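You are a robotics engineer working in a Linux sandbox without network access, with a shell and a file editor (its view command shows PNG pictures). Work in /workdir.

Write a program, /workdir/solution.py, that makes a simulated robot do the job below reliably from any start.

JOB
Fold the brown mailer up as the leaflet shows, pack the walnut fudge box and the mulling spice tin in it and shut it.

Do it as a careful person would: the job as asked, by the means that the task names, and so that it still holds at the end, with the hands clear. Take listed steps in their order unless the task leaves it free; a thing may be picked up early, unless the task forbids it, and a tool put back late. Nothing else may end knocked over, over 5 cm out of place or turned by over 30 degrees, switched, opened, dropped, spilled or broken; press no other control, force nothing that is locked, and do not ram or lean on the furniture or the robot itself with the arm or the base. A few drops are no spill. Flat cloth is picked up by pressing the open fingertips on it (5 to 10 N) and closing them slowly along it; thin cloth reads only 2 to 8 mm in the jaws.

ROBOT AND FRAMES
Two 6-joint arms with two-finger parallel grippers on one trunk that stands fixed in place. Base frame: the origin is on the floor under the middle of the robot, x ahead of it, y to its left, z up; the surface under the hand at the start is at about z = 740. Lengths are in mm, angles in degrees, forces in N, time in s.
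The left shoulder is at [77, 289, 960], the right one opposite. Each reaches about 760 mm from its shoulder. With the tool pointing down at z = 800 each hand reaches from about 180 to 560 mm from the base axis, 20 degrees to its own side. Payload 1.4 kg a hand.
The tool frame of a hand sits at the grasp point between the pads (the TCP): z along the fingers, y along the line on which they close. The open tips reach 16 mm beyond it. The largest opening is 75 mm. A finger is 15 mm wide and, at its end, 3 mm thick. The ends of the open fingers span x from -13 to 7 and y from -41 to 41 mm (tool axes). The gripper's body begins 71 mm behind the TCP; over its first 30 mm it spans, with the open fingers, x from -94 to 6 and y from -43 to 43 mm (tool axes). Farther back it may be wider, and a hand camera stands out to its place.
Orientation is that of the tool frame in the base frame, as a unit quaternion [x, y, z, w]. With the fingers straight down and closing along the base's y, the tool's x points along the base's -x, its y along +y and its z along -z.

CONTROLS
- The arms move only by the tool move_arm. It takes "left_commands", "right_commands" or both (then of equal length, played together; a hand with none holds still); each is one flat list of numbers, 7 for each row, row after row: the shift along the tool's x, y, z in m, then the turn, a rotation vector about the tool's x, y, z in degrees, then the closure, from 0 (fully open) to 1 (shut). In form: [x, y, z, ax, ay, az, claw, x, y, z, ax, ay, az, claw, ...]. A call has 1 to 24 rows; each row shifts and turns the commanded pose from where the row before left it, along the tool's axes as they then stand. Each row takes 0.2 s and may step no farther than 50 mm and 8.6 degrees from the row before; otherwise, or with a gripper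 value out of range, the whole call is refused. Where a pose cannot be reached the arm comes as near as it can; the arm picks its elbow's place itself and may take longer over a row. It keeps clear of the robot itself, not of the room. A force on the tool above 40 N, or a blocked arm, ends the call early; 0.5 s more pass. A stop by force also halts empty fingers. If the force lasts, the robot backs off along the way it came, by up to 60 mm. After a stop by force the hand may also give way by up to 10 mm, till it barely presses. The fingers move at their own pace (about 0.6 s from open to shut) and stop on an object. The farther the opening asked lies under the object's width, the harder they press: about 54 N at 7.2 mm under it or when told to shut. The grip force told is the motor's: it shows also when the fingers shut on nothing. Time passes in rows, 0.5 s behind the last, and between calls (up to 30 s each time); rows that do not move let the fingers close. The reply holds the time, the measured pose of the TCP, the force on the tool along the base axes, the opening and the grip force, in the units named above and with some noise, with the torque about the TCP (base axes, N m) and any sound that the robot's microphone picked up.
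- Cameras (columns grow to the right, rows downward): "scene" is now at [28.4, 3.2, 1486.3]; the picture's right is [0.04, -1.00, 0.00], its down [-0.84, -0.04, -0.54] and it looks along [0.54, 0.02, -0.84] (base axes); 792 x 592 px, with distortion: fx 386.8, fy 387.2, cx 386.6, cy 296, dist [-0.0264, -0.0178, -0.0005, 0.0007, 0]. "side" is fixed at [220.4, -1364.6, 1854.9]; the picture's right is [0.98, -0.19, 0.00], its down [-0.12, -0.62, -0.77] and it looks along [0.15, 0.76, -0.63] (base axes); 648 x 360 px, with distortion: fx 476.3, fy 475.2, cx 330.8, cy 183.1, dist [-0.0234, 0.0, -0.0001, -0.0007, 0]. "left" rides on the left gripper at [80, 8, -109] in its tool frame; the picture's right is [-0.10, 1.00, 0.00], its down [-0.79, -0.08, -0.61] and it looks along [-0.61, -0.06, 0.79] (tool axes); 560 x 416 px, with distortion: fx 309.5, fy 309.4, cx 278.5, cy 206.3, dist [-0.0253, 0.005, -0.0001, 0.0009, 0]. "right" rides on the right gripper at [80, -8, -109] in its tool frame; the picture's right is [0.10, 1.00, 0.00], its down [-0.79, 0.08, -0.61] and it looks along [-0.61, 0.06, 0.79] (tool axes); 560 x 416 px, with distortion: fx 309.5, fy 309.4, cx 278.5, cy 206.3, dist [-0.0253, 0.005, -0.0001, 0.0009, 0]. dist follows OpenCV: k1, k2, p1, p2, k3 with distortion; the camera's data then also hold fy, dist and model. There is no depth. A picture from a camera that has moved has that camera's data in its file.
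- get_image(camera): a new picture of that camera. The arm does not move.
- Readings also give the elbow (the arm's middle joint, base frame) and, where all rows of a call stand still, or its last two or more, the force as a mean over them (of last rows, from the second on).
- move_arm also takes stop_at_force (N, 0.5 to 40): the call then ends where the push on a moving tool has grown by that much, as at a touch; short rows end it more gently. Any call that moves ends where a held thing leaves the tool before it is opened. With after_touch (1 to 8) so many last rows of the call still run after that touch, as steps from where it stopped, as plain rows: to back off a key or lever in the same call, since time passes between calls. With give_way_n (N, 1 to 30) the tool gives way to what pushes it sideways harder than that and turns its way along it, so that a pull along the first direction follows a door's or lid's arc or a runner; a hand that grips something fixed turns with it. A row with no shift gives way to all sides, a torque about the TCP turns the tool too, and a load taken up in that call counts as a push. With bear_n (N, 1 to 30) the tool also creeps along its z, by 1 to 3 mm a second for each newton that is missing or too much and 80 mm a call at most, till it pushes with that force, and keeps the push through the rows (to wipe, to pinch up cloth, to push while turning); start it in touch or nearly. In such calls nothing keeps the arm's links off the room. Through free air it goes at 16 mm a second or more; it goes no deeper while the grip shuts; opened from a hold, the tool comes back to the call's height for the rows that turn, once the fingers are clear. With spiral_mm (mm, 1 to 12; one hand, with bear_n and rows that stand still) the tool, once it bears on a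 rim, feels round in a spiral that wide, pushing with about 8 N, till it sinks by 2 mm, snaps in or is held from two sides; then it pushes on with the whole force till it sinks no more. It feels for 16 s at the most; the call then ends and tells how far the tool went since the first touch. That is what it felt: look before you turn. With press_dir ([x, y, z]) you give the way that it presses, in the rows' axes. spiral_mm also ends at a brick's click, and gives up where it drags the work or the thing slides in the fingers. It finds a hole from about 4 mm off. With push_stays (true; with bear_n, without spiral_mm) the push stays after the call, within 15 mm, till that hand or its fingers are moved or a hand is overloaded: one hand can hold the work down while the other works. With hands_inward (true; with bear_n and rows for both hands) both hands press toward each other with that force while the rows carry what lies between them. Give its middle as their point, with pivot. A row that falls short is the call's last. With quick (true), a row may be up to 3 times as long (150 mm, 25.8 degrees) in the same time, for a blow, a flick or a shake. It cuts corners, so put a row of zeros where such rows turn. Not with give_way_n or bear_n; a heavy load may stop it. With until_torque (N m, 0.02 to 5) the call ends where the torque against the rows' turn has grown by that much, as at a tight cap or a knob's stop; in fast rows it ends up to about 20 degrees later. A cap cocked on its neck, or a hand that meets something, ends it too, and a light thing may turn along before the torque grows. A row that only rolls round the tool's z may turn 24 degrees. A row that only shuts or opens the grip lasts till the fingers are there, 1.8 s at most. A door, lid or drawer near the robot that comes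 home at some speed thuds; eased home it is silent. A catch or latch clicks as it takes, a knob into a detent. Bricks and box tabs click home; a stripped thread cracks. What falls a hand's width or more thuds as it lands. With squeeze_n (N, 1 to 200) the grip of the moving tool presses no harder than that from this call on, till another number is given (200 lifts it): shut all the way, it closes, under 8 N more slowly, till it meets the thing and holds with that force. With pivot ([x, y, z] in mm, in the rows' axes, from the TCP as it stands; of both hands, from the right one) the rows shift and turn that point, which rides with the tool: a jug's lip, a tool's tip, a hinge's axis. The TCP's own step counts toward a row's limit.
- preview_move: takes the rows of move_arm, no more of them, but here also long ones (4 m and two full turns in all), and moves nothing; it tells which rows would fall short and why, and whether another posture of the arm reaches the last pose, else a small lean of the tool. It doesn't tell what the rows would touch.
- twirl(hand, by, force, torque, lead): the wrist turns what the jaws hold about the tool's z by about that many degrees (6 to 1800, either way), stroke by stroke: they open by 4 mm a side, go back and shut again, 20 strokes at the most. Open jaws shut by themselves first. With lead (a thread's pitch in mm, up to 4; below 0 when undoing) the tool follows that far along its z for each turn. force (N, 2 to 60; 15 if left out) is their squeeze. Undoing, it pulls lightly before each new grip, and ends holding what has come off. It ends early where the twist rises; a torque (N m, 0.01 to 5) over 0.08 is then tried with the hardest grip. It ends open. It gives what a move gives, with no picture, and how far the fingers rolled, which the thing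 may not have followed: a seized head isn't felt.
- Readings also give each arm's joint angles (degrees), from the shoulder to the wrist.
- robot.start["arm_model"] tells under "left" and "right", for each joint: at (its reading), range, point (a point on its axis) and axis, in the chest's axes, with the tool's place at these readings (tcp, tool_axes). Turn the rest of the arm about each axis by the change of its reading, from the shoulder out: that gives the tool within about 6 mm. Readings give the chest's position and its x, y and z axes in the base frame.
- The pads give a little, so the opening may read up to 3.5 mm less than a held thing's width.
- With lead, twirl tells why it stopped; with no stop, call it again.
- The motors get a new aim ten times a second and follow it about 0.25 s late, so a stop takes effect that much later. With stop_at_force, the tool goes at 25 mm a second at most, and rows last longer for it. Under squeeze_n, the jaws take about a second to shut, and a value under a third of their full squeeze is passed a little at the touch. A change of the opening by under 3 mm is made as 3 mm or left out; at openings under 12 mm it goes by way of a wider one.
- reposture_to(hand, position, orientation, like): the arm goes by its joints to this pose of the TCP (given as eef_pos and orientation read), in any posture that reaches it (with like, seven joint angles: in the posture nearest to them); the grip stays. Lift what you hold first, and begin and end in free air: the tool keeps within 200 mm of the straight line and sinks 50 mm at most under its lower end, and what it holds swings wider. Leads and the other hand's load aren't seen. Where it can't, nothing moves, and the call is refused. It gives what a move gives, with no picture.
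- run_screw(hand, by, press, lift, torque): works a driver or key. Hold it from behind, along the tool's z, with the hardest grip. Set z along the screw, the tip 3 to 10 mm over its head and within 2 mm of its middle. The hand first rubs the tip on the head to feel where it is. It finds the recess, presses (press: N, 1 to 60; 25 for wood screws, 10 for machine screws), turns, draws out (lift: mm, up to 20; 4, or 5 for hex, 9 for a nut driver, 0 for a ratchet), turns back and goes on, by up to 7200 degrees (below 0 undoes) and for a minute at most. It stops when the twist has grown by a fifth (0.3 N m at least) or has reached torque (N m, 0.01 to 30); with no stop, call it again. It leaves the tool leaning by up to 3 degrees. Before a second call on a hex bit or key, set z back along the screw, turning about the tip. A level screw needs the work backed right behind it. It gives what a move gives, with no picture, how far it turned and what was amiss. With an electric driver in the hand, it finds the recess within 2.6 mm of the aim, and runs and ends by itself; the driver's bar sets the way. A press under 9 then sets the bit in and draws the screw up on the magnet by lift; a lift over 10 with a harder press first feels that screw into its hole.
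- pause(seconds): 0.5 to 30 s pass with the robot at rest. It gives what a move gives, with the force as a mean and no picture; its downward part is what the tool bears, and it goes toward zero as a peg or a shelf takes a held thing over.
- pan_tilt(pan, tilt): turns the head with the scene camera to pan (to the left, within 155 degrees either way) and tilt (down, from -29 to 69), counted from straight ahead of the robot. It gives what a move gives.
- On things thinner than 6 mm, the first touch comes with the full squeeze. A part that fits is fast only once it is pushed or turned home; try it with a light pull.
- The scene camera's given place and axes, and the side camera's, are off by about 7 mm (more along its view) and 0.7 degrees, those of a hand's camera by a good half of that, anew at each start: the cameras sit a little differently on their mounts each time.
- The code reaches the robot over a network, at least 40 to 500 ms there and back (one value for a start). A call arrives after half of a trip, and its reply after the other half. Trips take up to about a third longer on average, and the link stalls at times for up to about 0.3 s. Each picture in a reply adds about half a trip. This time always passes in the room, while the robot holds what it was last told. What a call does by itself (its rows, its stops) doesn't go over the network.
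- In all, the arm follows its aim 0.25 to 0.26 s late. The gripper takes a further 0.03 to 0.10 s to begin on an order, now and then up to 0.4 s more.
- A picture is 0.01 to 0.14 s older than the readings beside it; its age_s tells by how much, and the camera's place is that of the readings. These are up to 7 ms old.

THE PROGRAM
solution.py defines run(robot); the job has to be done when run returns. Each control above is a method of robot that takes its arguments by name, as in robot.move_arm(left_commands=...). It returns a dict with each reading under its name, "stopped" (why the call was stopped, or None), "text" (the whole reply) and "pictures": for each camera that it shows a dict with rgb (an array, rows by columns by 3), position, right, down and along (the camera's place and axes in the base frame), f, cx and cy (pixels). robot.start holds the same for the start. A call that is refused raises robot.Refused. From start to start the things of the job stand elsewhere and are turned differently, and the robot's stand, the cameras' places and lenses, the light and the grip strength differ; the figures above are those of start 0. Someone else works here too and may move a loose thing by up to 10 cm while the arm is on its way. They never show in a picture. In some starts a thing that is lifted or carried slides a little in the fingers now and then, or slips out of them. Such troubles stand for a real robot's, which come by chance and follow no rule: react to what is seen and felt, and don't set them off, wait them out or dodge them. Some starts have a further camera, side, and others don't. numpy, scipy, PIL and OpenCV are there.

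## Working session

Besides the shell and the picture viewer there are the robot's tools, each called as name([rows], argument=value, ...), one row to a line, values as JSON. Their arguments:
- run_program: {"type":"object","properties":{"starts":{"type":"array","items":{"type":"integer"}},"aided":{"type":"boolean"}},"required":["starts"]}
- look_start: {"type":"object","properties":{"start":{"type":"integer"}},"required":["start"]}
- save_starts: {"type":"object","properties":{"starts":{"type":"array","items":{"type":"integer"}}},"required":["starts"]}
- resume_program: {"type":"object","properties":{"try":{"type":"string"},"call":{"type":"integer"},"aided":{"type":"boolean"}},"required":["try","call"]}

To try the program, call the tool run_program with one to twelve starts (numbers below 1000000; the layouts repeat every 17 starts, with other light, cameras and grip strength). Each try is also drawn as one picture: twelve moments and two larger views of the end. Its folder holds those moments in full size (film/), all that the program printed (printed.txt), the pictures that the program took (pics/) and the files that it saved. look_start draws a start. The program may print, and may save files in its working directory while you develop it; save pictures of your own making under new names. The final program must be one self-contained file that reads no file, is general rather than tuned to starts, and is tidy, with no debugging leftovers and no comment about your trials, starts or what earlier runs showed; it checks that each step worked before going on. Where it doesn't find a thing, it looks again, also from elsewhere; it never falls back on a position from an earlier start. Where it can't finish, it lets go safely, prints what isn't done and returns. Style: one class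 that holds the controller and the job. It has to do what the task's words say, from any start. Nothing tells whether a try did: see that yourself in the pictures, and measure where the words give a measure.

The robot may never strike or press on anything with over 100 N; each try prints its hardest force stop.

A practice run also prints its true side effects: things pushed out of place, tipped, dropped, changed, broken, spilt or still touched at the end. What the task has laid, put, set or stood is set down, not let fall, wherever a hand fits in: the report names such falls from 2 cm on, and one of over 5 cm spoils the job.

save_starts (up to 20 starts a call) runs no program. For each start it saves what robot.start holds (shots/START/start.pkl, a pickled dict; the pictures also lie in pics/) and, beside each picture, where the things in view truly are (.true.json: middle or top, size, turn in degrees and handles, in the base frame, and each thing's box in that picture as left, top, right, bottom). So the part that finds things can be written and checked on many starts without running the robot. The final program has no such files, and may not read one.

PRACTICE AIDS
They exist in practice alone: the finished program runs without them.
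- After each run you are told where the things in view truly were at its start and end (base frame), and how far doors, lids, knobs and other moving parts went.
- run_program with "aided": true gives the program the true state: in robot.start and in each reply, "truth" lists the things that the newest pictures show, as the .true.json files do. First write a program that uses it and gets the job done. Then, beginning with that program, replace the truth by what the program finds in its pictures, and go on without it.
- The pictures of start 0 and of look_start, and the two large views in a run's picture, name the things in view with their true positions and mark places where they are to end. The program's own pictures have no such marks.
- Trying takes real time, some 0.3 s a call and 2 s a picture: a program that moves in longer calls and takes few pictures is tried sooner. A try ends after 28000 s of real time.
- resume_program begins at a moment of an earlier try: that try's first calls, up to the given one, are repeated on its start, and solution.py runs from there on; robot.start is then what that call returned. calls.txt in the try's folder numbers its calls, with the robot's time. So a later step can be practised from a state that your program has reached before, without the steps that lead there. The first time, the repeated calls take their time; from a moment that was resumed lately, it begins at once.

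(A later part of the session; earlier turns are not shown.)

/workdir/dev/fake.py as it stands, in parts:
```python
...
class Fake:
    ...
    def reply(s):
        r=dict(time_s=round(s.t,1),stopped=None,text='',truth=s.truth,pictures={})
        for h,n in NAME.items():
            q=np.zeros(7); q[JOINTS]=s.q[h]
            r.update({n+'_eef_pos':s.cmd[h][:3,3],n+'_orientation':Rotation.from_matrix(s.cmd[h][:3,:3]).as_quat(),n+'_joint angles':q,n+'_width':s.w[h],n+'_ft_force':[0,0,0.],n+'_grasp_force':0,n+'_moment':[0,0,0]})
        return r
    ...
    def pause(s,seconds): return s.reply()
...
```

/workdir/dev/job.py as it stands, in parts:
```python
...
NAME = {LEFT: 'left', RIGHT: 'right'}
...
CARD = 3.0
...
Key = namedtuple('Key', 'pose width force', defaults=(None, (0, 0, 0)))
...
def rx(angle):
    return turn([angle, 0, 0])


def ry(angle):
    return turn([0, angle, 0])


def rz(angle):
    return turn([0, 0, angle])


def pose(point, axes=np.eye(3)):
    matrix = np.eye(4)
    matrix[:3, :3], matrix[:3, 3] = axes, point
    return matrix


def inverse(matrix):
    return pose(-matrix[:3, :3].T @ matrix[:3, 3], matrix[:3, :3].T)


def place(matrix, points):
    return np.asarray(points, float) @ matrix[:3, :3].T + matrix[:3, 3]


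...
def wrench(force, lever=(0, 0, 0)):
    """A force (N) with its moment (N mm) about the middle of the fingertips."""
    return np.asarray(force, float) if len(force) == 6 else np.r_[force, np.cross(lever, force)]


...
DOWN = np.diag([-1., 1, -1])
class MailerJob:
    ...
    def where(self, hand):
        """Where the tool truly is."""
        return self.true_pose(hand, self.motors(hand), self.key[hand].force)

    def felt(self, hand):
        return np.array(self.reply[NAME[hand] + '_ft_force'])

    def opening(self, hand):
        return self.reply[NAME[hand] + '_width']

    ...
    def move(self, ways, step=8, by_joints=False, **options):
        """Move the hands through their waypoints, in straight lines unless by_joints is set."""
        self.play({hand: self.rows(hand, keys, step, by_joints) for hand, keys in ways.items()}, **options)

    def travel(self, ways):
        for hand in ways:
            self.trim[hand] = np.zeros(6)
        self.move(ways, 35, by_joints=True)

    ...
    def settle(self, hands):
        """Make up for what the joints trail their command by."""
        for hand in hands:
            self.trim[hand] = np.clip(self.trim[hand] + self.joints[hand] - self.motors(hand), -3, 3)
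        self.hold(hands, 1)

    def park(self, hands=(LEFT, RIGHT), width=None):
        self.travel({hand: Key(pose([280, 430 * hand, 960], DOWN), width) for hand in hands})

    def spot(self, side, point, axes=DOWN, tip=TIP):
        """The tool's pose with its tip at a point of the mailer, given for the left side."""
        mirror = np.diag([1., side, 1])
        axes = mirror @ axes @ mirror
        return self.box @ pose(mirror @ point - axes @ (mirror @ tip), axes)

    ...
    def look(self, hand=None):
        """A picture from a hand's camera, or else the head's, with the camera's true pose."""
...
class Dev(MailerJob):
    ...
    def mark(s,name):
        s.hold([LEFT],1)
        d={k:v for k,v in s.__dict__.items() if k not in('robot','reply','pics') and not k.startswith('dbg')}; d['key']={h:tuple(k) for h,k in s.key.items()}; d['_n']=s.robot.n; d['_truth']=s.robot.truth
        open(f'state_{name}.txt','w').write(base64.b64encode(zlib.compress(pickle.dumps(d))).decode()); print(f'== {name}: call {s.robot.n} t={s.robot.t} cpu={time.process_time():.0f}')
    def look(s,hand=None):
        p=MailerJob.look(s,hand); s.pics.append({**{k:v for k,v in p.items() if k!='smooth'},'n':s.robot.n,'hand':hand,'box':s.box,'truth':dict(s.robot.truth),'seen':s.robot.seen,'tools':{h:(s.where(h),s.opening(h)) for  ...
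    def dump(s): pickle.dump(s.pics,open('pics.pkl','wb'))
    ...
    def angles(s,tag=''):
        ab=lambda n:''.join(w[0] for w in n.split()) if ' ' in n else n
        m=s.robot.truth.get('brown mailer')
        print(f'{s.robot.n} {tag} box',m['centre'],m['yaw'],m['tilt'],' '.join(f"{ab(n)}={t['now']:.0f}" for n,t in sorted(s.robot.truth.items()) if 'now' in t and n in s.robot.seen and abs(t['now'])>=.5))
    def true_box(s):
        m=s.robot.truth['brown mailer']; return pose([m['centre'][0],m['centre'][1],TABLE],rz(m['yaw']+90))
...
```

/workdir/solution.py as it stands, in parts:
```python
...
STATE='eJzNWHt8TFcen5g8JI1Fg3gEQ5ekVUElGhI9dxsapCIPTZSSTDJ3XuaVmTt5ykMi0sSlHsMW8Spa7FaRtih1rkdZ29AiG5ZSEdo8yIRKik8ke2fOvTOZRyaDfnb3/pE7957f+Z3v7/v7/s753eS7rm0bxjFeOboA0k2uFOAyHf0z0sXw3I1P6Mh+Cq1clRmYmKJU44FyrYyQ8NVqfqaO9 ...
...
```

```bash
cd /workdir; cat dev/harness.py dev/mk.sh dev/geo.py dev/e9.py dev/e15.py dev/e13.py; cat runs/026_start9/printed.txt | cut -c1-220
```

```text
# ======================================================================== DEV
import pickle, base64, time, zlib
np.set_printoptions(precision=1, suppress=True, linewidth=170)
class Spy:
    def __init__(s, robot, n=0):
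        s.t=0; s.r=robot; s.start=robot.start; s.n=n; s.truth={}; s.seen=[]; s.Refused=robot.Refused; s.note(robot.start)
    def note(s,r):
        for t in r.get('truth') or []: s.truth[t['name'].replace('brown mailer ','')]=t
        s.seen=[t['name'].replace('brown mailer ','') for t in r.get('truth') or []]; s.t=r.get('time_s',getattr(s,'t',0))
    def __getattr__(s,name):
        def call(**kw):
            r=getattr(s.r,name)(**kw); s.n+=1; s.note(r)
            odd=[l for l in r['text'].split('\n') if l and not any(l.startswith(x) for x in ('time_s','left_','right_','chest','head','left joints','right joints'))]
            if odd and name!='get_image': print('  [%d]'%s.n,' | '.join(odd)[:300])
            return r
        return call
class Dev(MailerJob):
    def __init__(s, robot, state=None):
        s.pics=[]
        if state is None: MailerJob.__init__(s, Spy(robot))
        else:
            d=pickle.loads(zlib.decompress(base64.b64decode(state))); s.robot=Spy(robot,d.pop('_n')); s.robot.truth={**d.pop('_truth'),**s.robot.truth}; s.things={}; s.__dict__.update(d); s.key={h:Key(*k) for h,k in s.key.items()}; s.reply=robot.start
    def mark(s,name):
        s.hold([LEFT],1)
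        d={k:v for k,v in s.__dict__.items() if k not in('robot','reply','pics') and not k.startswith('dbg')}; d['key']={h:tuple(k) for h,k in s.key.items()}; d['_n']=s.robot.n; d['_truth']=s.robot.truth
        open(f'state_{name}.txt','w').write(base64.b64encode(zlib.compress(pickle.dumps(d))).decode()); print(f'== {name}: call {s.robot.n} t={s.robot.t} cpu={time.process_time():.0f}')
    def look(s,hand=None):
        p=MailerJob.look(s,hand); s.pics.append({**{k:v for k,v in p.items() if k!='smooth'},'n':s.robot.n,'hand':hand,'box':s.box,'truth':dict(s.robot.truth),'seen':s.robot.seen,'tools':{h:(s.where(h),s.opening(h)) for h in NAME},'q':{h:s.motors(h) for h in NAME}}); return p
    def dump(s): pickle.dump(s.pics,open('pics.pkl','wb'))
    def show(s,h,tag=''):
        W=inverse(s.box)@s.where(h); K=inverse(s.box)@s.key[h].pose
        print(f'{s.robot.n} {tag} {NAME[h][0]} tip',place(W,TIP),'err',place(W,TIP)-place(K,TIP),'rot',turn_of(W[:3,:3]@K[:3,:3].T),'F',s.felt(h),'w',s.opening(h),'g',s.reply[NAME[h]+'_grasp_force'])
    def angles(s,tag=''):
        ab=lambda n:''.join(w[0] for w in n.split()) if ' ' in n else n
        m=s.robot.truth.get('brown mailer')
        print(f'{s.robot.n} {tag} box',m['centre'],m['yaw'],m['tilt'],' '.join(f"{ab(n)}={t['now']:.0f}" for n,t in sorted(s.robot.truth.items()) if 'now' in t and n in s.robot.seen and abs(t['now'])>=.5))
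    def true_box(s):
        m=s.robot.truth['brown mailer']; return pose([m['centre'][0],m['centre'][1],TABLE],rz(m['yaw']+90))
    def true_things(s):
        for h,t in THINGS.items():
            m=s.robot.truth[t.name]; s.things[h]=pose([*m['centre'][:2],TABLE],rz(m['yaw']))
    def items(s,tag=''): print(tag,[(s.robot.truth[t.name]['centre'],s.robot.truth[t.name]['yaw'],s.robot.truth[t.name]['tilt']) for t in THINGS.values()])
#!/bin/bash
# usage: mk.sh experiment.py [state file]
cd /workdir; cat src/[0-8]*.py dev/harness.py > solution.py
if [ -n "$2" ]; then echo "STATE='$(cat $2)'" >> solution.py; else echo "STATE=None" >> solution.py; fi
cat $1 >> solution.py; cat src/[0-8]*.py dev/harness.py > dev/job.py; python3 -c "import ast;ast.parse(open('solution.py').read())"
from fake import *
j=MailerJob(Fake(9))
def at(x,y=0,yaw=0): j.box=pose([x,y,TABLE],rz(yaw)); return j.box
def room(hand,M,q=None):
    best=(-99,None)
    for q0 in ([q] if q is not None else [None]):
        q_,r=j.motors_for(hand,M,q0)
        if r>best[0] or best[1] is None: best=(r,q_)
    return best
def F(**k):
    out={}
    for n,a in k.items():
        s=(1,) if n.endswith('L') else (-1,) if n.endswith('R') else (1,-1); n=n.rstrip('LR').replace('_',' ')
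        for x in ((0,) if n in WHOLE else s): out[n,x]=a
    return out
from scipy.optimize import minimize
_s={}
def cloud(w):
    w=round(w)
    if w not in _s:
        P,L=hand_cloud(w); _,i=np.unique(np.round(P/np.where(P[:,2:]>-25,2.,5.)),axis=0,return_index=True); _s[w]=P[i]
    return _s[w]
def dists(folds,M,w,zmax=17,skip=()):
    """least distance of the hand (part behind zmax) to each panel, table, deck"""
    P=cloud(w); P=P[P[:,2]<zmax]; W=place(M,P); out={'table':W[:,2].min()-TABLE,'deck':(np.maximum(W[:,0]-152,W[:,2]-895)-10).min()}
    for k,Fr in panel_frames(folds).items():
        if k[0] in skip: continue
        Q=place(inverse(j.box@Fr),W); h=np.abs(Q[:,2]-1.5)-1.5; c=panel_corners(*k); m=(h<20)&(Q[:,:2]>c.min(0)-20).all(1)&(Q[:,:2]<c.max(0)+20).all(1)
        if m.any():
            d=polydist(Q[m,:2],c); h=h[m]; out[k[0]+' LR'[k[1]].strip()]=np.where((d<0)&(h<0),np.maximum(d,h)-np.minimum(-d,8),np.hypot(np.maximum(d,0),np.maximum(h,0))).min()
    return out
def brief(d,lim=10): return ' '.join(f'{k}={v:.0f}' for k,v in sorted(d.items(),key=lambda t:t[1]) if v<lim)
def run(robot):
    j=Dev(robot); j.park(); p=j.look(); j.box=j.true_box()
    cam,w,n=j.sight_blank(p); j.scene_fix=j.box@cam@inverse(p['pose']); print('scene',n,(j.box@cam-p['pose'])[:3,3])
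    for h in NAME:
        j.calibrate(h); s,t,to,slip,miss=j.dbg_cal
        print(len(s),len(t),len(to),'slip',np.round(slip,2).tolist(),'miss',miss); print(np.round(j.error[h],2).tolist())
        print('tips',[j.project(s[0]['picture'],a,j.mount[h]@twist(j.error[h][11:17]))-b for a,b in t],'touch',[round(place(j.base(h,j.error[h])@j.chain(h,q+j.error[h][:6])[0],TIP)[2]-z,2) for q,z in to])
    j.look(); j.angles(); j.mark('cal'); j.dump()
def run(robot):
    j=Dev(robot,STATE); j.box=pose([405.2,-68.2,TABLE],rz(-4.1)); j.true_things()
    j.carry({h:pose([360,390*h,TABLE]) for h in NAME}); j.park(); j.look(); j.items('parked')
    j.drag(pose([385,0,TABLE])); j.park(); p=j.look(); j.angles('dragged')
    cam,w,n=j.sight_blank(p); j.box=p['pose']@inverse(cam); print(n,twist_of(j.box))
    j.box=j.true_box(); j.mark('std')
    H=list(NAME); end=1
    def show(tag):
        j.angles(tag); print('    ',[(np.round(place(inverse(j.box)@j.where(h),[5,-end*h*(j.opening(h)/2+1.2),16]),1).tolist(),j.felt(h).round().tolist(),j.opening(h),j.reply[NAME[h]+'_grasp_force']) for h in H])
    K=lambda h,*a,**k: j.pinch(h,end,*a,**k)
    j.travel({h:[K(h,-3,75,lift=70,force=0),K(h,-3,75,lift=8,force=0)] for h in H}); j.settle(H)
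    j.move({h:[K(h,-3,75,lift=0,force=0),K(h,-3,75)] for h in H},3); show('down')
    w={h:70 for h in H}
    for k in range(3):
        j.move({h:[K(h,-2.8 if k==0 else -1.5,w[h],ask=w[h]-10)]*4 for h in H},squeeze_n=10); show('sq'); w={h:j.opening(h)+1 for h in H}
        top=(24,50,50)[k]
        j.move({h:K(h,top,w[h],ask=w[h]-12) for h in H},5); show(top)
        j.move({h:[K(h,top,75)]*3+[K(h,-1.5,(75,75,70)[k])] for h in H}); show('back')
        a=j.robot.truth['back wall']['now']; w={h:min(70,12+59*np.cos(np.radians(a))) for h in H}
    j.mark('b3')
    j.move({h:[K(h,0,x,45) for x in np.arange(65,24,-5)] for h in H},squeeze_n=20); show('shut'); j.look()
    for top in (20,40,50):
        j.move({h:K(h,top,25,45) for h in H},5); show(top)
    j.look(); j.robot.pause(seconds=9); show('dwell')
    j.move({h:[K(h,50,45,45),K(h,20,45,45)] for h in H}); show('rest'); j.dump()
def run(robot):
    j=Dev(robot,STATE); h=RIGHT
    P=j.spot(LEFT,[105,70,3],rx(-35)@rz(-90)@DOWN,[5,0,16])
    j.travel({LEFT:[Key(raised(P,70),75),raised(P,8)]}); j.move({LEFT:[P,Key(raised(P,-.5),75,[0,0,24])]},3); j.show(LEFT,'hold')
    def A(al,gap=0,F=0):
        c,s=np.cos(np.radians(al)),np.sin(np.radians(al)); aw=[-1,0,0] if al<90 else [-s,0,-c]
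        return j.against(h,'front',{'front':al},np.array([-59-50*c,45,max(1.5+50*s-8*(al<90),1.5)]),ry(np.interp(al,[30,120,150],[-18,-5,0]))@rx(-20)@rz(-90)@DOWN,aw,gap,F)
    a=29; j.hold([h],3,0,squeeze_n=200)
    K0=A(a,6); j.travel({h:[K0._replace(pose=pose([-10,0,60])@K0.pose),K0._replace(pose=pose([-5,0,5])@K0.pose)]}); j.move({h:K0}); j.show(h,'under')
    for top,low in ((90,40),(120,55),(140,65),(160,75),(175,80)):
        j.move({h:[A(x,0,2.5+x/30) for x in np.arange(a,top+.1,(top-a)/np.ceil((top-a)/6))]},7); j.show(h,top); j.angles()
        j.move({h:[A(x,2) for x in np.arange(top,low-1,-5)]},12); j.angles('rest'); a=low
        if top==120:
            j.robot.pause(seconds=20); j.angles('later')
            j.move({h:[A(x,0,2.5+x/30) for x in np.arange(a,top+.1,5)]},7); j.angles('again'); j.robot.pause(seconds=25); j.show(h,'dwell'); j.angles('dwell')
            j.move({h:[A(x,2) for x in np.arange(top,low-1,-5)]},12); j.angles('rest')
    j.robot.pause(seconds=25); j.look(); j.angles('later'); j.mark('b'); j.dump()
parked [([363.0, 387.0, 750.0], -180.0, 0), ([361.0, -391.0, 749.0], 0.0, 0)]
91 dragged box [394.0, -29.0, 742.0] -95.0 0 
339 [394.5 -28.8 739.9   0.1   0.1  -5.1]
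== std: call 92 t=176.2 cpu=1
95 down box [394.0, -29.0, 742.0] -95.0 0 
     [([47.8, 120.6, 2.7], [-2.0, 2.0, 22.0], 74.3, 0.1), ([48.7, -121.3, 2.4], [-5.0, -3.0, 23.0], 74.5, 0.1)]
96 sq box [394.0, -29.0, 742.0] -95.0 0 
     [([56.4, 118.8, 2.0], [4.0, -0.0, 18.0], 60.3, 2.6), ([56.5, -118.1, 2.8], [2.0, 0.0, 19.0], 60.5, 1.4)]
97 24 box [389.0, -28.0, 742.0] -95.0 0 bw=25 lbe=5 rbe=4
     [([57.1, 118.9, 4.1], [4.0, -3.0, 13.0], 54.8, 13.4), ([55.6, -120.6, 4.2], [5.0, 3.0, 8.0], 55.0, 7.6)]
98 back box [389.0, -28.0, 742.0] -95.0 0 bw=4 lbe=1 lid=-1 rbe=1
     [([44.7, 118.0, 2.4], [-3.0, 0.0, 17.0], 74.8, 0.1), ([45.1, -117.1, 3.0], [-2.0, 1.0, 16.0], 75.0, 0.0)]
99 sq box [389.0, -28.0, 742.0] -95.0 0 bw=5 lbe=0 lid=-1 rbe=1
     [([53.9, 116.3, 2.7], [3.0, -0.0, 18.0], 60.5, 0.7), ([52.3, -116.3, 3.0], [2.0, -1.0, 18.0], 60.5, 0.4)]
100 50 box [386.0, -28.0, 742.0] -95.0 0 bw=4 lbe=1 rbe=1
     [([51.0, 119.1, 4.4], [4.0, -4.0, 12.0], 47.9, 0.0), ([47.3, -120.5, 4.9], [5.0, 4.0, 11.0], 49.8, 0.2)]
101 back box [386.0, -28.0, 742.0] -95.0 0 bw=4 lbe=1 lid=-1 rbe=1
     [([45.0, 117.4, 2.5], [-3.0, 1.0, 19.0], 74.5, 0.0), ([45.2, -116.9, 2.9], [-3.0, -1.0, 18.0], 74.8, 0.2)]
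102 sq box [386.0, -28.0, 742.0] -95.0 0 bw=4 lid=-1 rbe=1
     [([51.2, 116.7, 2.4], [1.0, -1.0, 17.0], 60.3, 1.2), ([50.2, -116.6, 2.7], [-1.0, 0.0, 17.0], 60.1, 0.8)]
103 50 box [386.0, -28.0, 742.0] -95.0 0 bw=6 lbe=1 rbe=1
     [([41.7, 111.8, 4.4], [-5.0, 4.0, 23.0], 47.7, 0.0), ([42.3, -116.8, 4.3], [2.0, 2.0, 14.0], 47.9, 0.0)]
104 back box [386.0, -28.0, 742.0] -95.0 0 bw=6 lbe=1 lid=-1 rbe=1
     [([42.5, 118.4, 2.5], [-4.0, 0.0, 18.0], 70.8, 0.0), ([43.9, -116.7, 2.5], [-2.0, 1.0, 18.0], 71.0, 0.0)]
== b3: call 105 t=208.5 cpu=1
106 shut box [384.0, -28.0, 742.0] -95.0 0 bw=13 lbe=2 lid=-1 rbe=3
     [([51.0, 116.0, 2.5], [6.0, -1.0, 14.0], 55.0, 16.6), ([49.3, -115.9, 2.5], [6.0, 0.0, 14.0], 55.0, 16.4)]
108 20 box [380.0, -28.0, 742.0] -95.0 0 bw=31 lbe=1 lid=-1 rbe=2
     [([47.3, 115.4, 2.9], [3.0, -1.0, 17.0], 54.8, 16.9), ([45.4, -116.3, 3.0], [7.0, 1.0, 15.0], 55.0, 17.3)]
109 40 box [380.0, -28.0, 742.0] -95.0 0 bw=51 lid=-1 rbe=1
     [([46.6, 114.0, 3.2], [1.0, 1.0, 20.0], 54.6, 16.3), ([44.3, -115.4, 3.6], [6.0, 2.0, 16.0], 55.0, 17.4)]
110 50 box [380.0, -28.0, 742.0] -95.0 0 bw=61 lbe=-1 lwt=1 lid=-1 rbe=1
     [([46.3, 114.0, 2.5], [3.0, -0.0, 21.0], 55.0, 17.7), ([44.2, -115.9, 3.8], [4.0, 2.0, 17.0], 54.8, 16.9)]
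112 dwell box [380.0, -28.0, 742.0] -95.0 0 bw=61 lbe=-1 lwt=1 lid=-1 rbe=1
     [([46.3, 114.0, 2.5], [3.0, -0.0, 21.0], 55.0, 17.7), ([44.2, -115.9, 3.8], [4.0, 2.0, 17.0], 54.8, 16.9)]
113 rest box [380.0, -28.0, 742.0] -96.0 1 bw=30 lbe=1 lwt=1 lid=-1 rbe=1
     [([48.3, 116.4, 3.1], [3.0, -2.0, 15.0], 54.6, 16.3), ([47.0, -117.1, 3.6], [-0.0, -0.0, 18.0], 54.8, 16.6)]
```

```bash
cd /workdir; cat dev/fake.py; ls runs/026_start9 runs/026_start9/film
```

```text
import sys; sys.path.insert(0,'/workdir/dev')
from job import *
from scipy.spatial import ConvexHull
def boxpts(x,y,z): return np.array([[a,b,c] for a in x for b in y for c in z],float)
def hand_parts(w):
    parts=[]
    for s in(1,-1):
        sec=[(16,-3,6,2.5),(0,-15,6,5),(-20,-35,6,10),(-35,-50,6,18),(-52,-94,6,28),(-66,-94,6,28)]
        for a,b in zip(sec,sec[1:]):
            parts.append(('f%+d'%s,np.vstack([boxpts([x0,x1],[s*w/2,s*min(w/2+t,max(52,w/2+18))],[z]) for z,x0,x1,t in(a,b)])))
    parts.append(('rail',boxpts([-94,6],[-52,52],[-66,-100])))
    t=np.linspace(0,6.28,10); parts.append(('motor',np.array([[-44+31*np.cos(a),31*np.sin(a),z] for a in t for z in(-100,-190)])))
    parts.append(('wrist',boxpts([-80,-8],[-40,40],[-190,-275])))
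    parts.append(('cam',boxpts([69,91],[-19,19],[-98,-122]))); parts.append(('stalk',np.vstack([boxpts([70,80],[-6,6],[-112,-120]),boxpts([-15,-5],[-6,6],[-135,-145])])))
    return parts
_c={}
def hand_cloud(w):
    w=round(w)
    if w not in _c:
        P=[];L=[]
        for n,p in hand_parts(w):
            for tri in ConvexHull(p).simplices:
                a,b,c=p[tri]; k=int(max(np.linalg.norm(b-a),np.linalg.norm(c-a),np.linalg.norm(c-b))/(2.5 if n[0]=='f' else 6))+1
                g=np.array([(i/k,j/k) for i in range(k+1) for j in range(k+1-i)]); q=a+g[:,:1]*(b-a)+g[:,1:]*(c-a); P.append(q); L+=[n]*len(q)
        P=np.vstack(P); _,i=np.unique(np.round(P/1.5),axis=0,return_index=True); _c[w]=(P[i],np.array(L)[i])
    return _c[w]
def polydist(P,c):
    d=np.full(len(P),1e9); ins=np.ones(len(P),bool); sg=np.sign(np.sum(c[:,0]*np.roll(c[:,1],-1)-c[:,1]*np.roll(c[:,0],-1)))
    for a,b in zip(c,np.roll(c,-1,0)):
        e=b-a; t=np.clip((P-a)@e/(e@e),0,1); d=np.minimum(d,np.linalg.norm(P-a-t[:,None]*e,axis=1)); ins&=sg*(e[0]*(P[:,1]-a[1])-e[1]*(P[:,0]-a[0]))>=0
    return np.where(ins,-d,d)
def clear(B,folds,M,w,lim=8):
    P,L=hand_cloud(w); W=place(M,P); out={}
    def rec(n,d):
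        i=d.argmin()
        if d[i]<lim: out[n]=(round(float(d[i]),1),f'{L[i]}@{P[i,2]:.0f}' if L[i][0]=='f' else str(L[i]))
    rec('table',W[:,2]-TABLE); rec('deck',np.maximum(W[:,0]-152,W[:,2]-895)-10)
    for k,Fr in panel_frames(folds).items():
        Q=place(inverse(B@Fr),W); d=polydist(Q[:,:2],panel_corners(*k)); h=np.abs(Q[:,2]-1.5)-1.5
        rec(k[0]+' LR'[k[1]].strip(),np.where((d<0)&(h<0),np.maximum(d,h),np.hypot(np.maximum(d,0),np.maximum(h,0))))
    return out
def handgap(A,wa,Bm,wb):
    from scipy.spatial import cKDTree
    return cKDTree(place(A,hand_cloud(wa)[0][::3])).query(place(Bm,hand_cloud(wb)[0][::3]))[0].min()
def draw(B,folds,tools,az=200,el=25,size=(420,330),sc=.8,ctr=(20,0,70)):
    a,e=np.radians([az,el]); d=np.array([np.cos(a)*np.cos(e),np.sin(a)*np.cos(e),np.sin(e)]); r=unit(np.cross([0,0,1],d)); u=np.cross(d,r)
    im=np.full((size[1],size[0],3),235,np.uint8); zb=np.full(im.shape[:2],-1e9); faces=[]
    for k,Fr in panel_frames(folds).items():
        c=panel_corners(*k); faces.append((place(Fr,np.c_[c,np.full(len(c),1.5)]),np.array([215,170,110]),1))
    for (M,w),col in zip(tools,([90,110,200],[90,180,110])):
        for n,p in hand_parts(w):
            for t in ConvexHull(p).simplices: faces.append((place(inverse(B)@M,p[t]),np.array(col),0))
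    gy,gx=np.mgrid[:size[1],:size[0]]
    for f,col,ed in faces:
        q=np.c_[(f-ctr)@r*sc+size[0]/2,-(f-ctr)@u*sc+size[1]/2]; n=np.cross(f[1]-f[0],f[-1]-f[0]); n/=np.linalg.norm(n)+1e-9
        m=np.zeros(im.shape[:2],np.uint8); cv2.fillPoly(m,[np.round(q).astype(np.int32)],1)
        if ed: cv2.polylines(m,[np.round(q).astype(np.int32)],True,2)
        c=np.linalg.lstsq(np.c_[q,np.ones(len(q))],f@d,rcond=None)[0]; ok=m>0; z=np.full(m.shape,-1e9); z[ok]=np.clip(c[0]*gx[ok]+c[1]*gy[ok]+c[2],(f@d).min(),(f@d).max()); ok&=z>zb
        zb[ok]=z[ok]; im[ok]=col*(.55+.45*abs(n@unit([.3,.5,.8]))); im[ok&(m==2)]=40
    return im
def sheet(ims,cols,name='/workdir/tmp/a.png'):
    h=max(i.shape[0] for i in ims); w=max(i.shape[1] for i in ims); rows=(len(ims)+cols-1)//cols; o=np.zeros((rows*h,cols*w,3),np.uint8)
    for k,i in enumerate(ims): o[k//cols*h:k//cols*h+i.shape[0],k%cols*w:k%cols*w+i.shape[1]]=i
    cv2.imwrite(name,o[...,::-1])
class Refused(Exception): pass
class Fake:
    Refused=Refused
    def __init__(s,n=9,state=None):
        s.start=pickle.load(open(f'/workdir/shots/{n}/start.pkl','rb')); s.k=MailerJob(s); s.r=dict(s.start); s.t=0
        import json; s.start['truth']=s.truth=json.load(open(f'/workdir/shots/{n}/pics/000_scene.true.json'))['things']
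        m=s.truth[0]; s.B=pose([*m['centre'][:2],TABLE],rz(m['yaw']+90)); s.cmd=dict(s.k.command); s.q=dict(s.k.joints); s.w={h:75 for h in NAME}; s.trace=[]
        if state:
            d=pickle.loads(zlib.decompress(base64.b64decode(state))); s.cmd=dict(d['command']); s.q=dict(d['joints']); s.k.error=d['error']; s.B=d['box']; s.w={h:d['key'][h][1] for h in NAME}
            s.truth=list(d['_truth'].values()); s.start={**s.start,**s.reply(),'pictures':s.start['pictures']}
    def reply(s):
        r=dict(time_s=round(s.t,1),stopped=None,text='',truth=s.truth,pictures={})
        for h,n in NAME.items():
            q=np.zeros(7); q[JOINTS]=s.q[h]
            r.update({n+'_eef_pos':s.cmd[h][:3,3],n+'_orientation':Rotation.from_matrix(s.cmd[h][:3,:3]).as_quat(),n+'_joint angles':q,n+'_width':s.w[h],n+'_ft_force':[0,0,0.],n+'_grasp_force':0,n+'_moment':[0,0,0]})
        return r
    def move_arm(s,left_commands=None,right_commands=None,**kw):
        C={h:np.reshape(c,(-1,7)) for h,c in((1,left_commands),(-1,right_commands)) if c is not None}; n={len(c) for c in C.values()}; assert len(n)==1; n=n.pop(); assert n<=24
        for i in range(n):
            for h,c in C.items():
                x=c[i]
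                if np.linalg.norm(x[:3])>.05 or np.linalg.norm(x[3:6])>8.6: raise Refused(f'row too long {x}')
                s.cmd[h]=s.cmd[h]@twist(np.r_[x[:3]*1000,x[3:6]]); s.q[h],e=s.k.solve(h,s.cmd[h],s.q[h]); s.w[h]=75*(1-x[6]); assert e<1
            s.t+=.2
        s.t+=.7; return s.reply()
    def pause(s,seconds): return s.reply()
    def get_image(s,camera):
        p=dict(s.start['pictures'][camera]); h={'left':1,'right':-1}.get(camera)
        if h:
            C=s.k.true_pose(h,s.q[h])@s.k.mount[h]; p.update(position=C[:3,3],right=C[:3,0],down=C[:3,1],along=C[:3,2])
        C=s.k.given_pose(p); im=np.zeros_like(p['rgb']); im[:]=(150,155,135); o=s.k.blank_outline(); o=np.vstack([a+(b-a)*np.linspace(0,1,8)[:,None] for a,b in zip(o,np.roll(o,-1,0))])
        cv2.fillPoly(im,[(s.k.project(p,place(s.B,np.c_[o,o[:,0]*0+3]),C).clip(-3e3,3e3)*16).astype(np.int32)],(205,165,110),cv2.LINE_AA,4)
        if h:
            for n,pt in hand_parts(s.w[h])[:10]: cv2.fillConvexPoly(im,cv2.convexHull((s.k.project(p,pt,s.k.mount[h])*16).astype(np.int32)),(50,50,50),cv2.LINE_AA,4)
        p['rgb']=im; return dict(pictures={camera:p},text='',stopped=None,truth=s.truth)
if __name__=='__main__':
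    import runpy,os; os.chdir('/workdir/tmp'); g=runpy.run_path('/workdir/solution.py'); g['run'](Fake(int(sys.argv[1]),g.get('STATE')))
runs/026_start9:
calls.txt
film
film.png
pics
pics.pkl
printed.txt
solution.py
state_b3.txt
state_std.txt

runs/026_start9/film:
00_138s.png
01_145s.png
02_156s.png
03_162s.png
04_172s.png
05_175s.png
06_195s.png
07_208s.png
08_211s.png
09_216s.png
10_228s.png
11_228s.png
```

View /workdir/runs/026_start9/film.png

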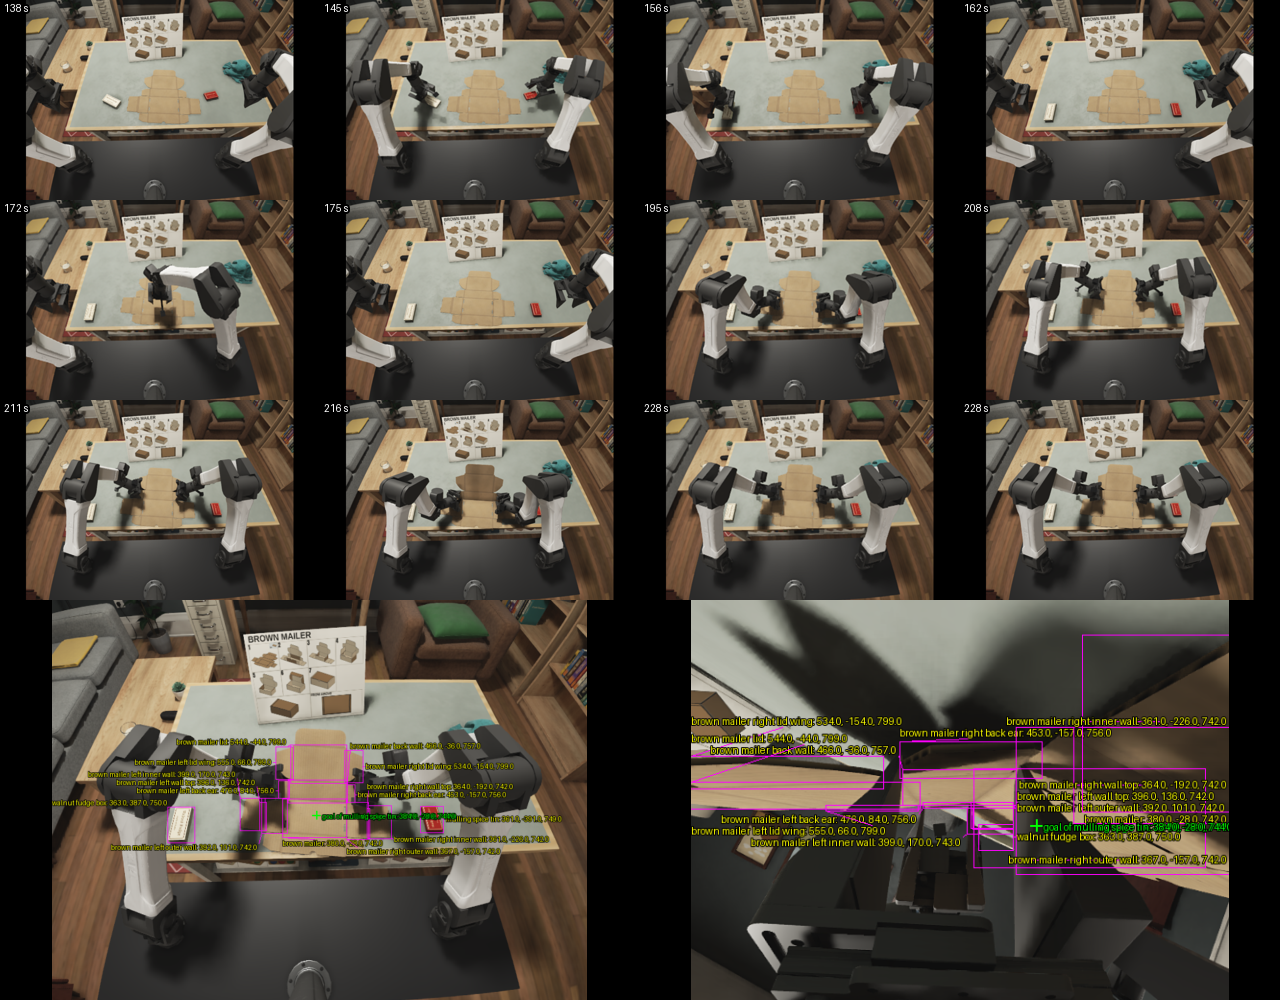

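```bash
cd /workdir; cat > src/5_fold.py <<'E'

    # ---------------------------------------------------------------- folding

    def pinch(self, hand, end, roll, width, pin=60, ask=None, lift=-.5, force=20, lean=45):
        """The waypoint with one fingertip pressed on the side wall by an ear, and the other beyond that ear.

        The end is 1 for the back wall and -1 for the front wall; the hand rolls about the pressed tip."""
        tip = np.array([5, -end * (width / 2 + 1.2), 16])
        goal = self.spot(hand, [pin * end, 118, CARD + lift], ry(-end * roll) @ rx(-lean) @ rz(-90) @ DOWN, tip)
        lever = goal[:3, :3] @ (tip * [1, hand, 0]) * (roll > -2)
        return Key(goal, width if ask is None else ask, wrench([0, 0, force], lever))
E
cat > dev/e16.py <<'E'
def run(robot):
    j=Dev(robot,STATE); H=list(NAME)
    for end,top in ((1,50),(-1,44)):
        def show(tag):
            j.angles(tag); print('    ',[(np.round(place(inverse(j.true_box())@j.where(h),[5,-end*h*(j.opening(h)/2+1.2),16]),1).tolist(),j.felt(h).round().tolist(),j.opening(h),j.reply[NAME[h]+'_grasp_force']) for h in H])
        K=lambda h,*a,**k: j.pinch(h,end,*a,**k)
        j.travel({h:[K(h,-3,75,50,lift=70,force=0),K(h,-3,75,50,lift=8,force=0)] for h in H}); j.settle(H)
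        j.move({h:[K(h,-3,75,50,lift=0,force=0),K(h,-3,75,50)] for h in H},3)
        j.move({h:[K(h,-2.8,68,52)]+[K(h,-2.8,62,54,ask=58)]*3 for h in H},squeeze_n=14); show('sq')
        j.move({h:[K(h,18,56,59,ask=46),K(h,top,55,60,ask=46)] for h in H},6); show(top)
        for h in H:
            j.move({h:[K(h,top,68,58)]*2+[K(h,22,68,54),K(h,0,50,54),K(h,0,32,54),K(h,0,32,54)]},8); show('regrip')
        j.move({h:[K(h,0,22,54),K(h,top,20 if end>0 else 15,54)] for h in H},6); show('over'); j.look()
        j.robot.pause(seconds=8)
        j.move({h:[K(h,20,30,52),K(h,0,50,48),K(h,0,50,48,lift=0,force=0)] for h in H}); show('rest')
        j.move({h:pose(j.box[:3,:3]@[0,50*h,50])@j.key[h].pose for h in H},20); j.park(); j.look(); j.angles('parked'); j.box=j.true_box(); j.mark('w%d'%end)
    j.dump()
E
dev/mk.sh dev/e16.py runs/026_start9/state_std.txt; python3 dev/fake.py 9 | cut -c1-200 | tail -30
```

```text
96 sq box [394.0, -29.0, 742.0] -95.0 0 
     [([41.8, 140.1, -19.3], [0.0, 0.0, 0.0], np.float64(58.0), 0), ([43.8, -139.3, -16.8], [0.0, 0.0, 0.0], np.float64(58.0), 0)]
97 50 box [394.0, -29.0, 742.0] -95.0 0 
     [([14.0, 138.6, -45.7], [0.0, 0.0, 0.0], np.float64(46.0), 0), ([16.0, -139.5, -43.4], [0.0, 0.0, 0.0], np.float64(46.0), 0)]
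98 regrip box [394.0, -29.0, 742.0] -95.0 0 
     [([42.0, 140.0, -18.9], [0.0, 0.0, 0.0], np.float64(32.00000000000001), 0), ([16.0, -139.5, -43.4], [0.0, 0.0, 0.0], np.float64(46.0), 0)]
99 regrip box [394.0, -29.0, 742.0] -95.0 0 
     [([42.0, 140.0, -18.9], [0.0, 0.0, 0.0], np.float64(32.00000000000001), 0), ([44.0, -139.2, -16.3], [0.0, 0.0, 0.0], np.float64(32.00000000000001), 0)]
100 over box [394.0, -29.0, 742.0] -95.0 0 
     [([4.5, 139.3, -53.0], [0.0, 0.0, 0.0], np.float64(19.999999999999996), 0), ([6.9, -140.3, -50.8], [0.0, 0.0, 0.0], np.float64(19.999999999999996), 0)]
103 rest box [394.0, -29.0, 742.0] -95.0 0 
     [([48.0, 118.0, 3.0], [0.0, 0.0, 0.0], np.float64(50.0), 0), ([48.0, -118.0, 3.0], [0.0, 0.0, 0.0], np.float64(50.0), 0)]
106 parked box [394.0, -29.0, 742.0] -95.0 0 
== w1: call 107 t=32.4 cpu=1
111 sq box [394.0, -29.0, 742.0] -95.0 0 
     [([-75.3, 143.8, -17.5], [0.0, 0.0, 0.0], np.float64(58.0), 0), ([-73.9, -143.8, -16.0], [0.0, 0.0, 0.0], np.float64(58.0), 0)]
112 44 box [394.0, -29.0, 742.0] -95.0 0 
     [([-46.8, 133.2, -22.3], [0.0, 0.0, 0.0], np.float64(46.0), 0), ([-44.5, -132.0, -20.7], [0.0, 0.0, 0.0], np.float64(46.0), 0)]
113 regrip box [394.0, -29.0, 742.0] -95.0 0 
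     [([-76.4, 142.8, -16.5], [0.0, 0.0, 0.0], np.float64(32.00000000000001), 0), ([-44.5, -132.0, -20.7], [0.0, 0.0, 0.0], np.float64(46.0), 0)]
114 regrip box [394.0, -29.0, 742.0] -95.0 0 
     [([-76.4, 142.8, -16.5], [0.0, 0.0, 0.0], np.float64(32.00000000000001), 0), ([-74.7, -142.6, -14.8], [0.0, 0.0, 0.0], np.float64(32.00000000000001), 0)]
115 over box [394.0, -29.0, 742.0] -95.0 0 
     [([-34.9, 133.0, -29.7], [0.0, 0.0, 0.0], np.float64(14.999999999999996), 0), ([-32.5, -131.8, -28.1], [0.0, 0.0, 0.0], np.float64(14.999999999999996), 0)]
118 rest box [394.0, -29.0, 742.0] -95.0 0 
     [([-48.0, 118.0, 3.0], [0.0, 0.0, 0.0], np.float64(50.0), 0), ([-48.0, -118.0, 3.0], [0.0, 0.0, 0.0], np.float64(50.0), 0)]
121 parked box [394.0, -29.0, 742.0] -95.0 0 
== w-1: call 122 t=64.4 cpu=1
```

resume_program(try="026_start9", call=92, aided=true)

```text
start 9: the program crashed; ended at 219 s after 16 calls; force stops 0; side effects: gift box left back ear is still touched; gift box left side is still touched; picture: runs/027_start9/film.png
truly, at the start (base frame, mm): brown mailer middle [405.0, -68.0, 741.0], turned -94.0 degrees; walnut fudge box middle [436.0, 265.0, 750.0], turned -119.0 degrees; brown mailer inside top [409.0, -68.0, 743.0], turned -94.0 degrees; mulling spice tin middle [462.0, -382.0, 749.0], turned -77.0 degrees; brown mailer right outer wall middle [396.0, -198.0, 741.0], turned to -0.0 degrees (shut 90.0, open 0.0); brown mailer right front ear middle [307.0, -183.0, 741.0], turned to -0.0 degrees (shut 90.0, open 0.0); brown mailer right wall top middle [393.0, -233.0, 741.0], turned to 0.0 degrees (shut 90.0, open 0.0); brown mailer right inner wall middle [391.0, -267.0, 741.0], turned to 0.0 degrees (shut 90.0, open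 0.0); brown mailer front wall middle [315.0, -62.0, 741.0], turned to 0.0 degrees (shut 90.0, open 0.0); brown mailer right back ear middle [485.0, -195.0, 741.0], turned to 0.0 degrees (shut 90.0, open 0.0); brown mailer back wall middle [495.0, -74.0, 741.0], turned to -0.0 degrees (shut 90.0, open 0.0); brown mailer right lid wing middle [577.0, -191.0, 741.0], turned to 0.0 degrees (shut 90.0, open 0.0); brown mailer left front ear middle [324.0, 59.0, 741.0], turned to -0.0 degrees (shut 90.0, open 0.0); brown mailer left outer wall middle [414.0, 61.0, 741.0], turned to -0.0 degrees (shut 90.0, open 0.0); brown mailer lid middle [584.0, -81.0, 741.0], turned to -0.0 degrees (shut 90.0, open 0.0); brown mailer left back ear middle [502.0, 47.0, 741.0], turned to 0.0 degrees (shut 90.0, open 0.0)
truly, at the end (base frame, mm): brown mailer middle [365.0, 338.0, 872.0], turned 0.0 degrees; walnut fudge box middle [363.0, 387.0, 750.0], turned -180.0 degrees; brown mailer inside top [366.0, 342.0, 873.0], turned 0.0 degrees; mulling spice tin middle [361.0, -391.0, 749.0], turned 0.0 degrees; brown mailer left back ear middle [274.0, 428.0, 951.0], turned to 8.2 degrees (shut 90.0, open 0.0); brown mailer left outer wall middle [268.0, 339.0, 958.0], turned to 9.2 degrees (shut 90.0, open 0.0); brown mailer left lid wing middle [279.0, 519.0, 939.0], turned to 0.0 degrees (shut 90.0, open 0.0); brown mailer left wall top middle [245.0, 339.0, 984.0], turned to 0.2 degrees (shut 90.0, open 0.0); brown mailer left inner wall middle [222.0, 339.0, 1010.0], turned to 0.0 degrees (shut 90.0, open 0.0); brown mailer back wall middle [365.0, 429.0, 871.0], turned to -2.0 degrees (shut 90.0, open 0.0); brown mailer lid middle [364.0, 518.0, 869.0], turned to 0.6 degrees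 (shut 90.0, open 0.0); brown mailer left front ear middle [271.0, 250.0, 949.0], turned to 0.1 degrees (shut 90.0, open 0.0); brown mailer tuck flap middle [363.0, 603.0, 867.0], turned to -0.0 degrees (shut 90.0, open 0.0); brown mailer front wall middle [364.0, 248.0, 872.0], turned to 0.1 degrees (shut 90.0, open 0.0); brown mailer right back ear middle [458.0, 427.0, 794.0], turned to -0.1 degrees (shut 90.0, open 0.0); brown mailer right lid wing middle [449.0, 518.0, 799.0], turned to 1.4 degrees (shut 90.0, open 0.0)
truly, parts that move: brown mailer right outer wall turns from 90 (shut) to 0 (open) degrees: -0 at the start, -0.3 to -0 on the way, -0.3 at the end; brown mailer right front ear turns from 90 (shut) to 0 (open) degrees: -0 at the start, -0 to -0 on the way, 0 at the end; brown mailer right wall top turns from 90 (shut) to 0 (open) degrees: 0 at the start, 0 to 0.5 on the way, 0.5 at the end; brown mailer right inner wall turns from 90 (shut) to 0 (open) degrees: 0 at the start, 0 to 0 on the way, -0 at the end; brown mailer front wall turns from 90 (shut) to 0 (open) degrees: 0 at the start, 0 to 0.1 on the way, 0.1 at the end; brown mailer right back ear turns from 90 (shut) to 0 (open) degrees: 0 at the start, -0.1 to 0.6 on the way, -0.1 at the end; brown mailer back wall turns from 90 (shut) to 0 (open) degrees: -0 at the start, -2 to 3.7 on the way, -2 at the end; brown mailer right lid wing turns from 90 (shut) to 0 (open) degrees: 0 at the start, 0 to 1.4 on the way, 1.4 at the end
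96 sq box [394.0, -29.0, 742.0] -95.0 0 
     [([59.6, 115.9, 2.3], [2.0, -0.0, 19.0], 59.8, 1.4), ([58.4, -116.6, 2.6], [3.0, -2.0, 19.0], 60.5, 1.6)]
  [97] stopped in row 10 (left hand): the held thing left the tool; the commanded pose is now the measured one
98 50 box [394.0, -29.0, 742.0] -94.0 0 bw=4 rbe=1 rwt=0
     [([62.1, 118.6, 3.8], [2.0, -2.0, 13.0], 44.5, 0.0), ([53.0, -121.8, 4.2], [6.0, 4.0, 12.0], 44.7, 0.1)]
99 regrip box [394.0, -29.0, 742.0] -94.0 0 rbe=1 rwt=0
     [([60.3, 115.4, 0.6], [2.0, -1.0, 19.0], 33.4, 0.1), ([52.7, -121.8, 4.1], [4.0, 3.0, 13.0], 44.7, 0.1)]
100 regrip box [394.0, -29.0, 742.0] -94.0 0 rwt=0
     [([60.5, 115.4, 0.5], [1.0, -1.0, 20.0], 33.4, 0.1), ([47.9, -114.1, 2.3], [0.0, -1.0, 20.0], 35.1, 0.0)]
101 over box [393.0, -29.0, 742.0] -93.0 0 bw=3 lbe=1 rwt=0
     [([60.5, 121.3, 3.6], [8.0, -3.0, 12.0], 19.1, 0.1), ([33.9, -112.0, 3.3], [-6.0, -2.0, 21.0], 18.5, 0.1)]
104 rest box [392.0, -30.0, 742.0] -93.0 0 rwt=0
     [([59.2, 115.5, 2.5], [-1.0, -0.0, 2.0], 50.0, 0.1), ([43.0, -115.2, 3.9], [-1.0, -0.0, 5.0], 50.4, 0.0)]
107 parked box [365.0, 338.0, 872.0] 0.0 39 bw=-2 lbe=8 low=9 lid=1 rlw=1
== w1: call 108 t=218.9 cpu=1
Traceback (most recent call last):
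  File "solution.py", line 665, in run
    j.travel({h:[K(h,-3,75,50,lift=70,force=0),K(h,-3,75,50,lift=8,force=0)] for h in H}); j.settle(H)
    ~~~~~~~~^^^^^^^^^^^^^^^^^^^^^^^^^^^^^^^^^^^^^^^^^^^^^^^^^^^^^^^^^^^^^^^^^^^^^^^^^^^^^
  File "solution.py", line 344, in travel
    self.move(ways, 35, by_joints=True)
    ~~~~~~~~~^^^^^^^^^^^^^^^^^^^^^^^^^^
  File "solution.py", line 339, in move
    self.play({hand: self.rows(hand, keys, step, by_joints) for hand, keys in ways.items()}, **options)
                     ~~~~~~~~~^^^^^^^^^^^^^^^^^^^^^^^^^^^^^
  File "solution.py", line 332, in rows
    raise Stuck(f'the {NAME[hand]} hand cannot reach {np.round(goal[:3, 3])} {np.round(q)}')
<run_path>.Stuck: the left hand cannot reach [239. 249. 826.] [ 35. -46. 176.  10. 115.  24.]
```

```bash
cd /workdir; sed -i 's/lever = goal\[:3, :3\] @ (tip \* \[1, hand, 0\]) \* (roll > -2)/lever = goal[:3, :3] @ (tip * [1, hand, 0]) * (1 if roll > -2 else .4)/' src/5_fold.py
python3 - <<'E'
s=open('dev/e16.py').read()
s=s.replace("-3,75,50","-3,75,47").replace("[K(h,-2.8,68,52)]+[K(h,-2.8,62,54,ask=58)]*3","[K(h,-2.8,68,49,ask=66)]+[K(h,-2.8,63,53,ask=59)]*3")
s=s.replace("; show(top)\n","; show(top)\n        if min(j.opening(h) for h in H)<50: return\n")
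s=s.replace("[K(h,top,68,58)]*2+[K(h,22,68,54),K(h,0,50,54),K(h,0,32,54),K(h,0,32,54)]","[K(h,top,68,55)]*2+[K(h,22,68,52),K(h,0,50,52),K(h,0,34,52),K(h,0,34,52)]").replace("[K(h,0,22,54),K(h,top,20 if end>0 else 15,54)]","[K(h,0,24,52),K(h,top,22 if end>0 else 17,52)]")
open('dev/e16.py','w').write(s)
E
dev/mk.sh dev/e16.py runs/026_start9/state_std.txt
```

```text
(no output)
```

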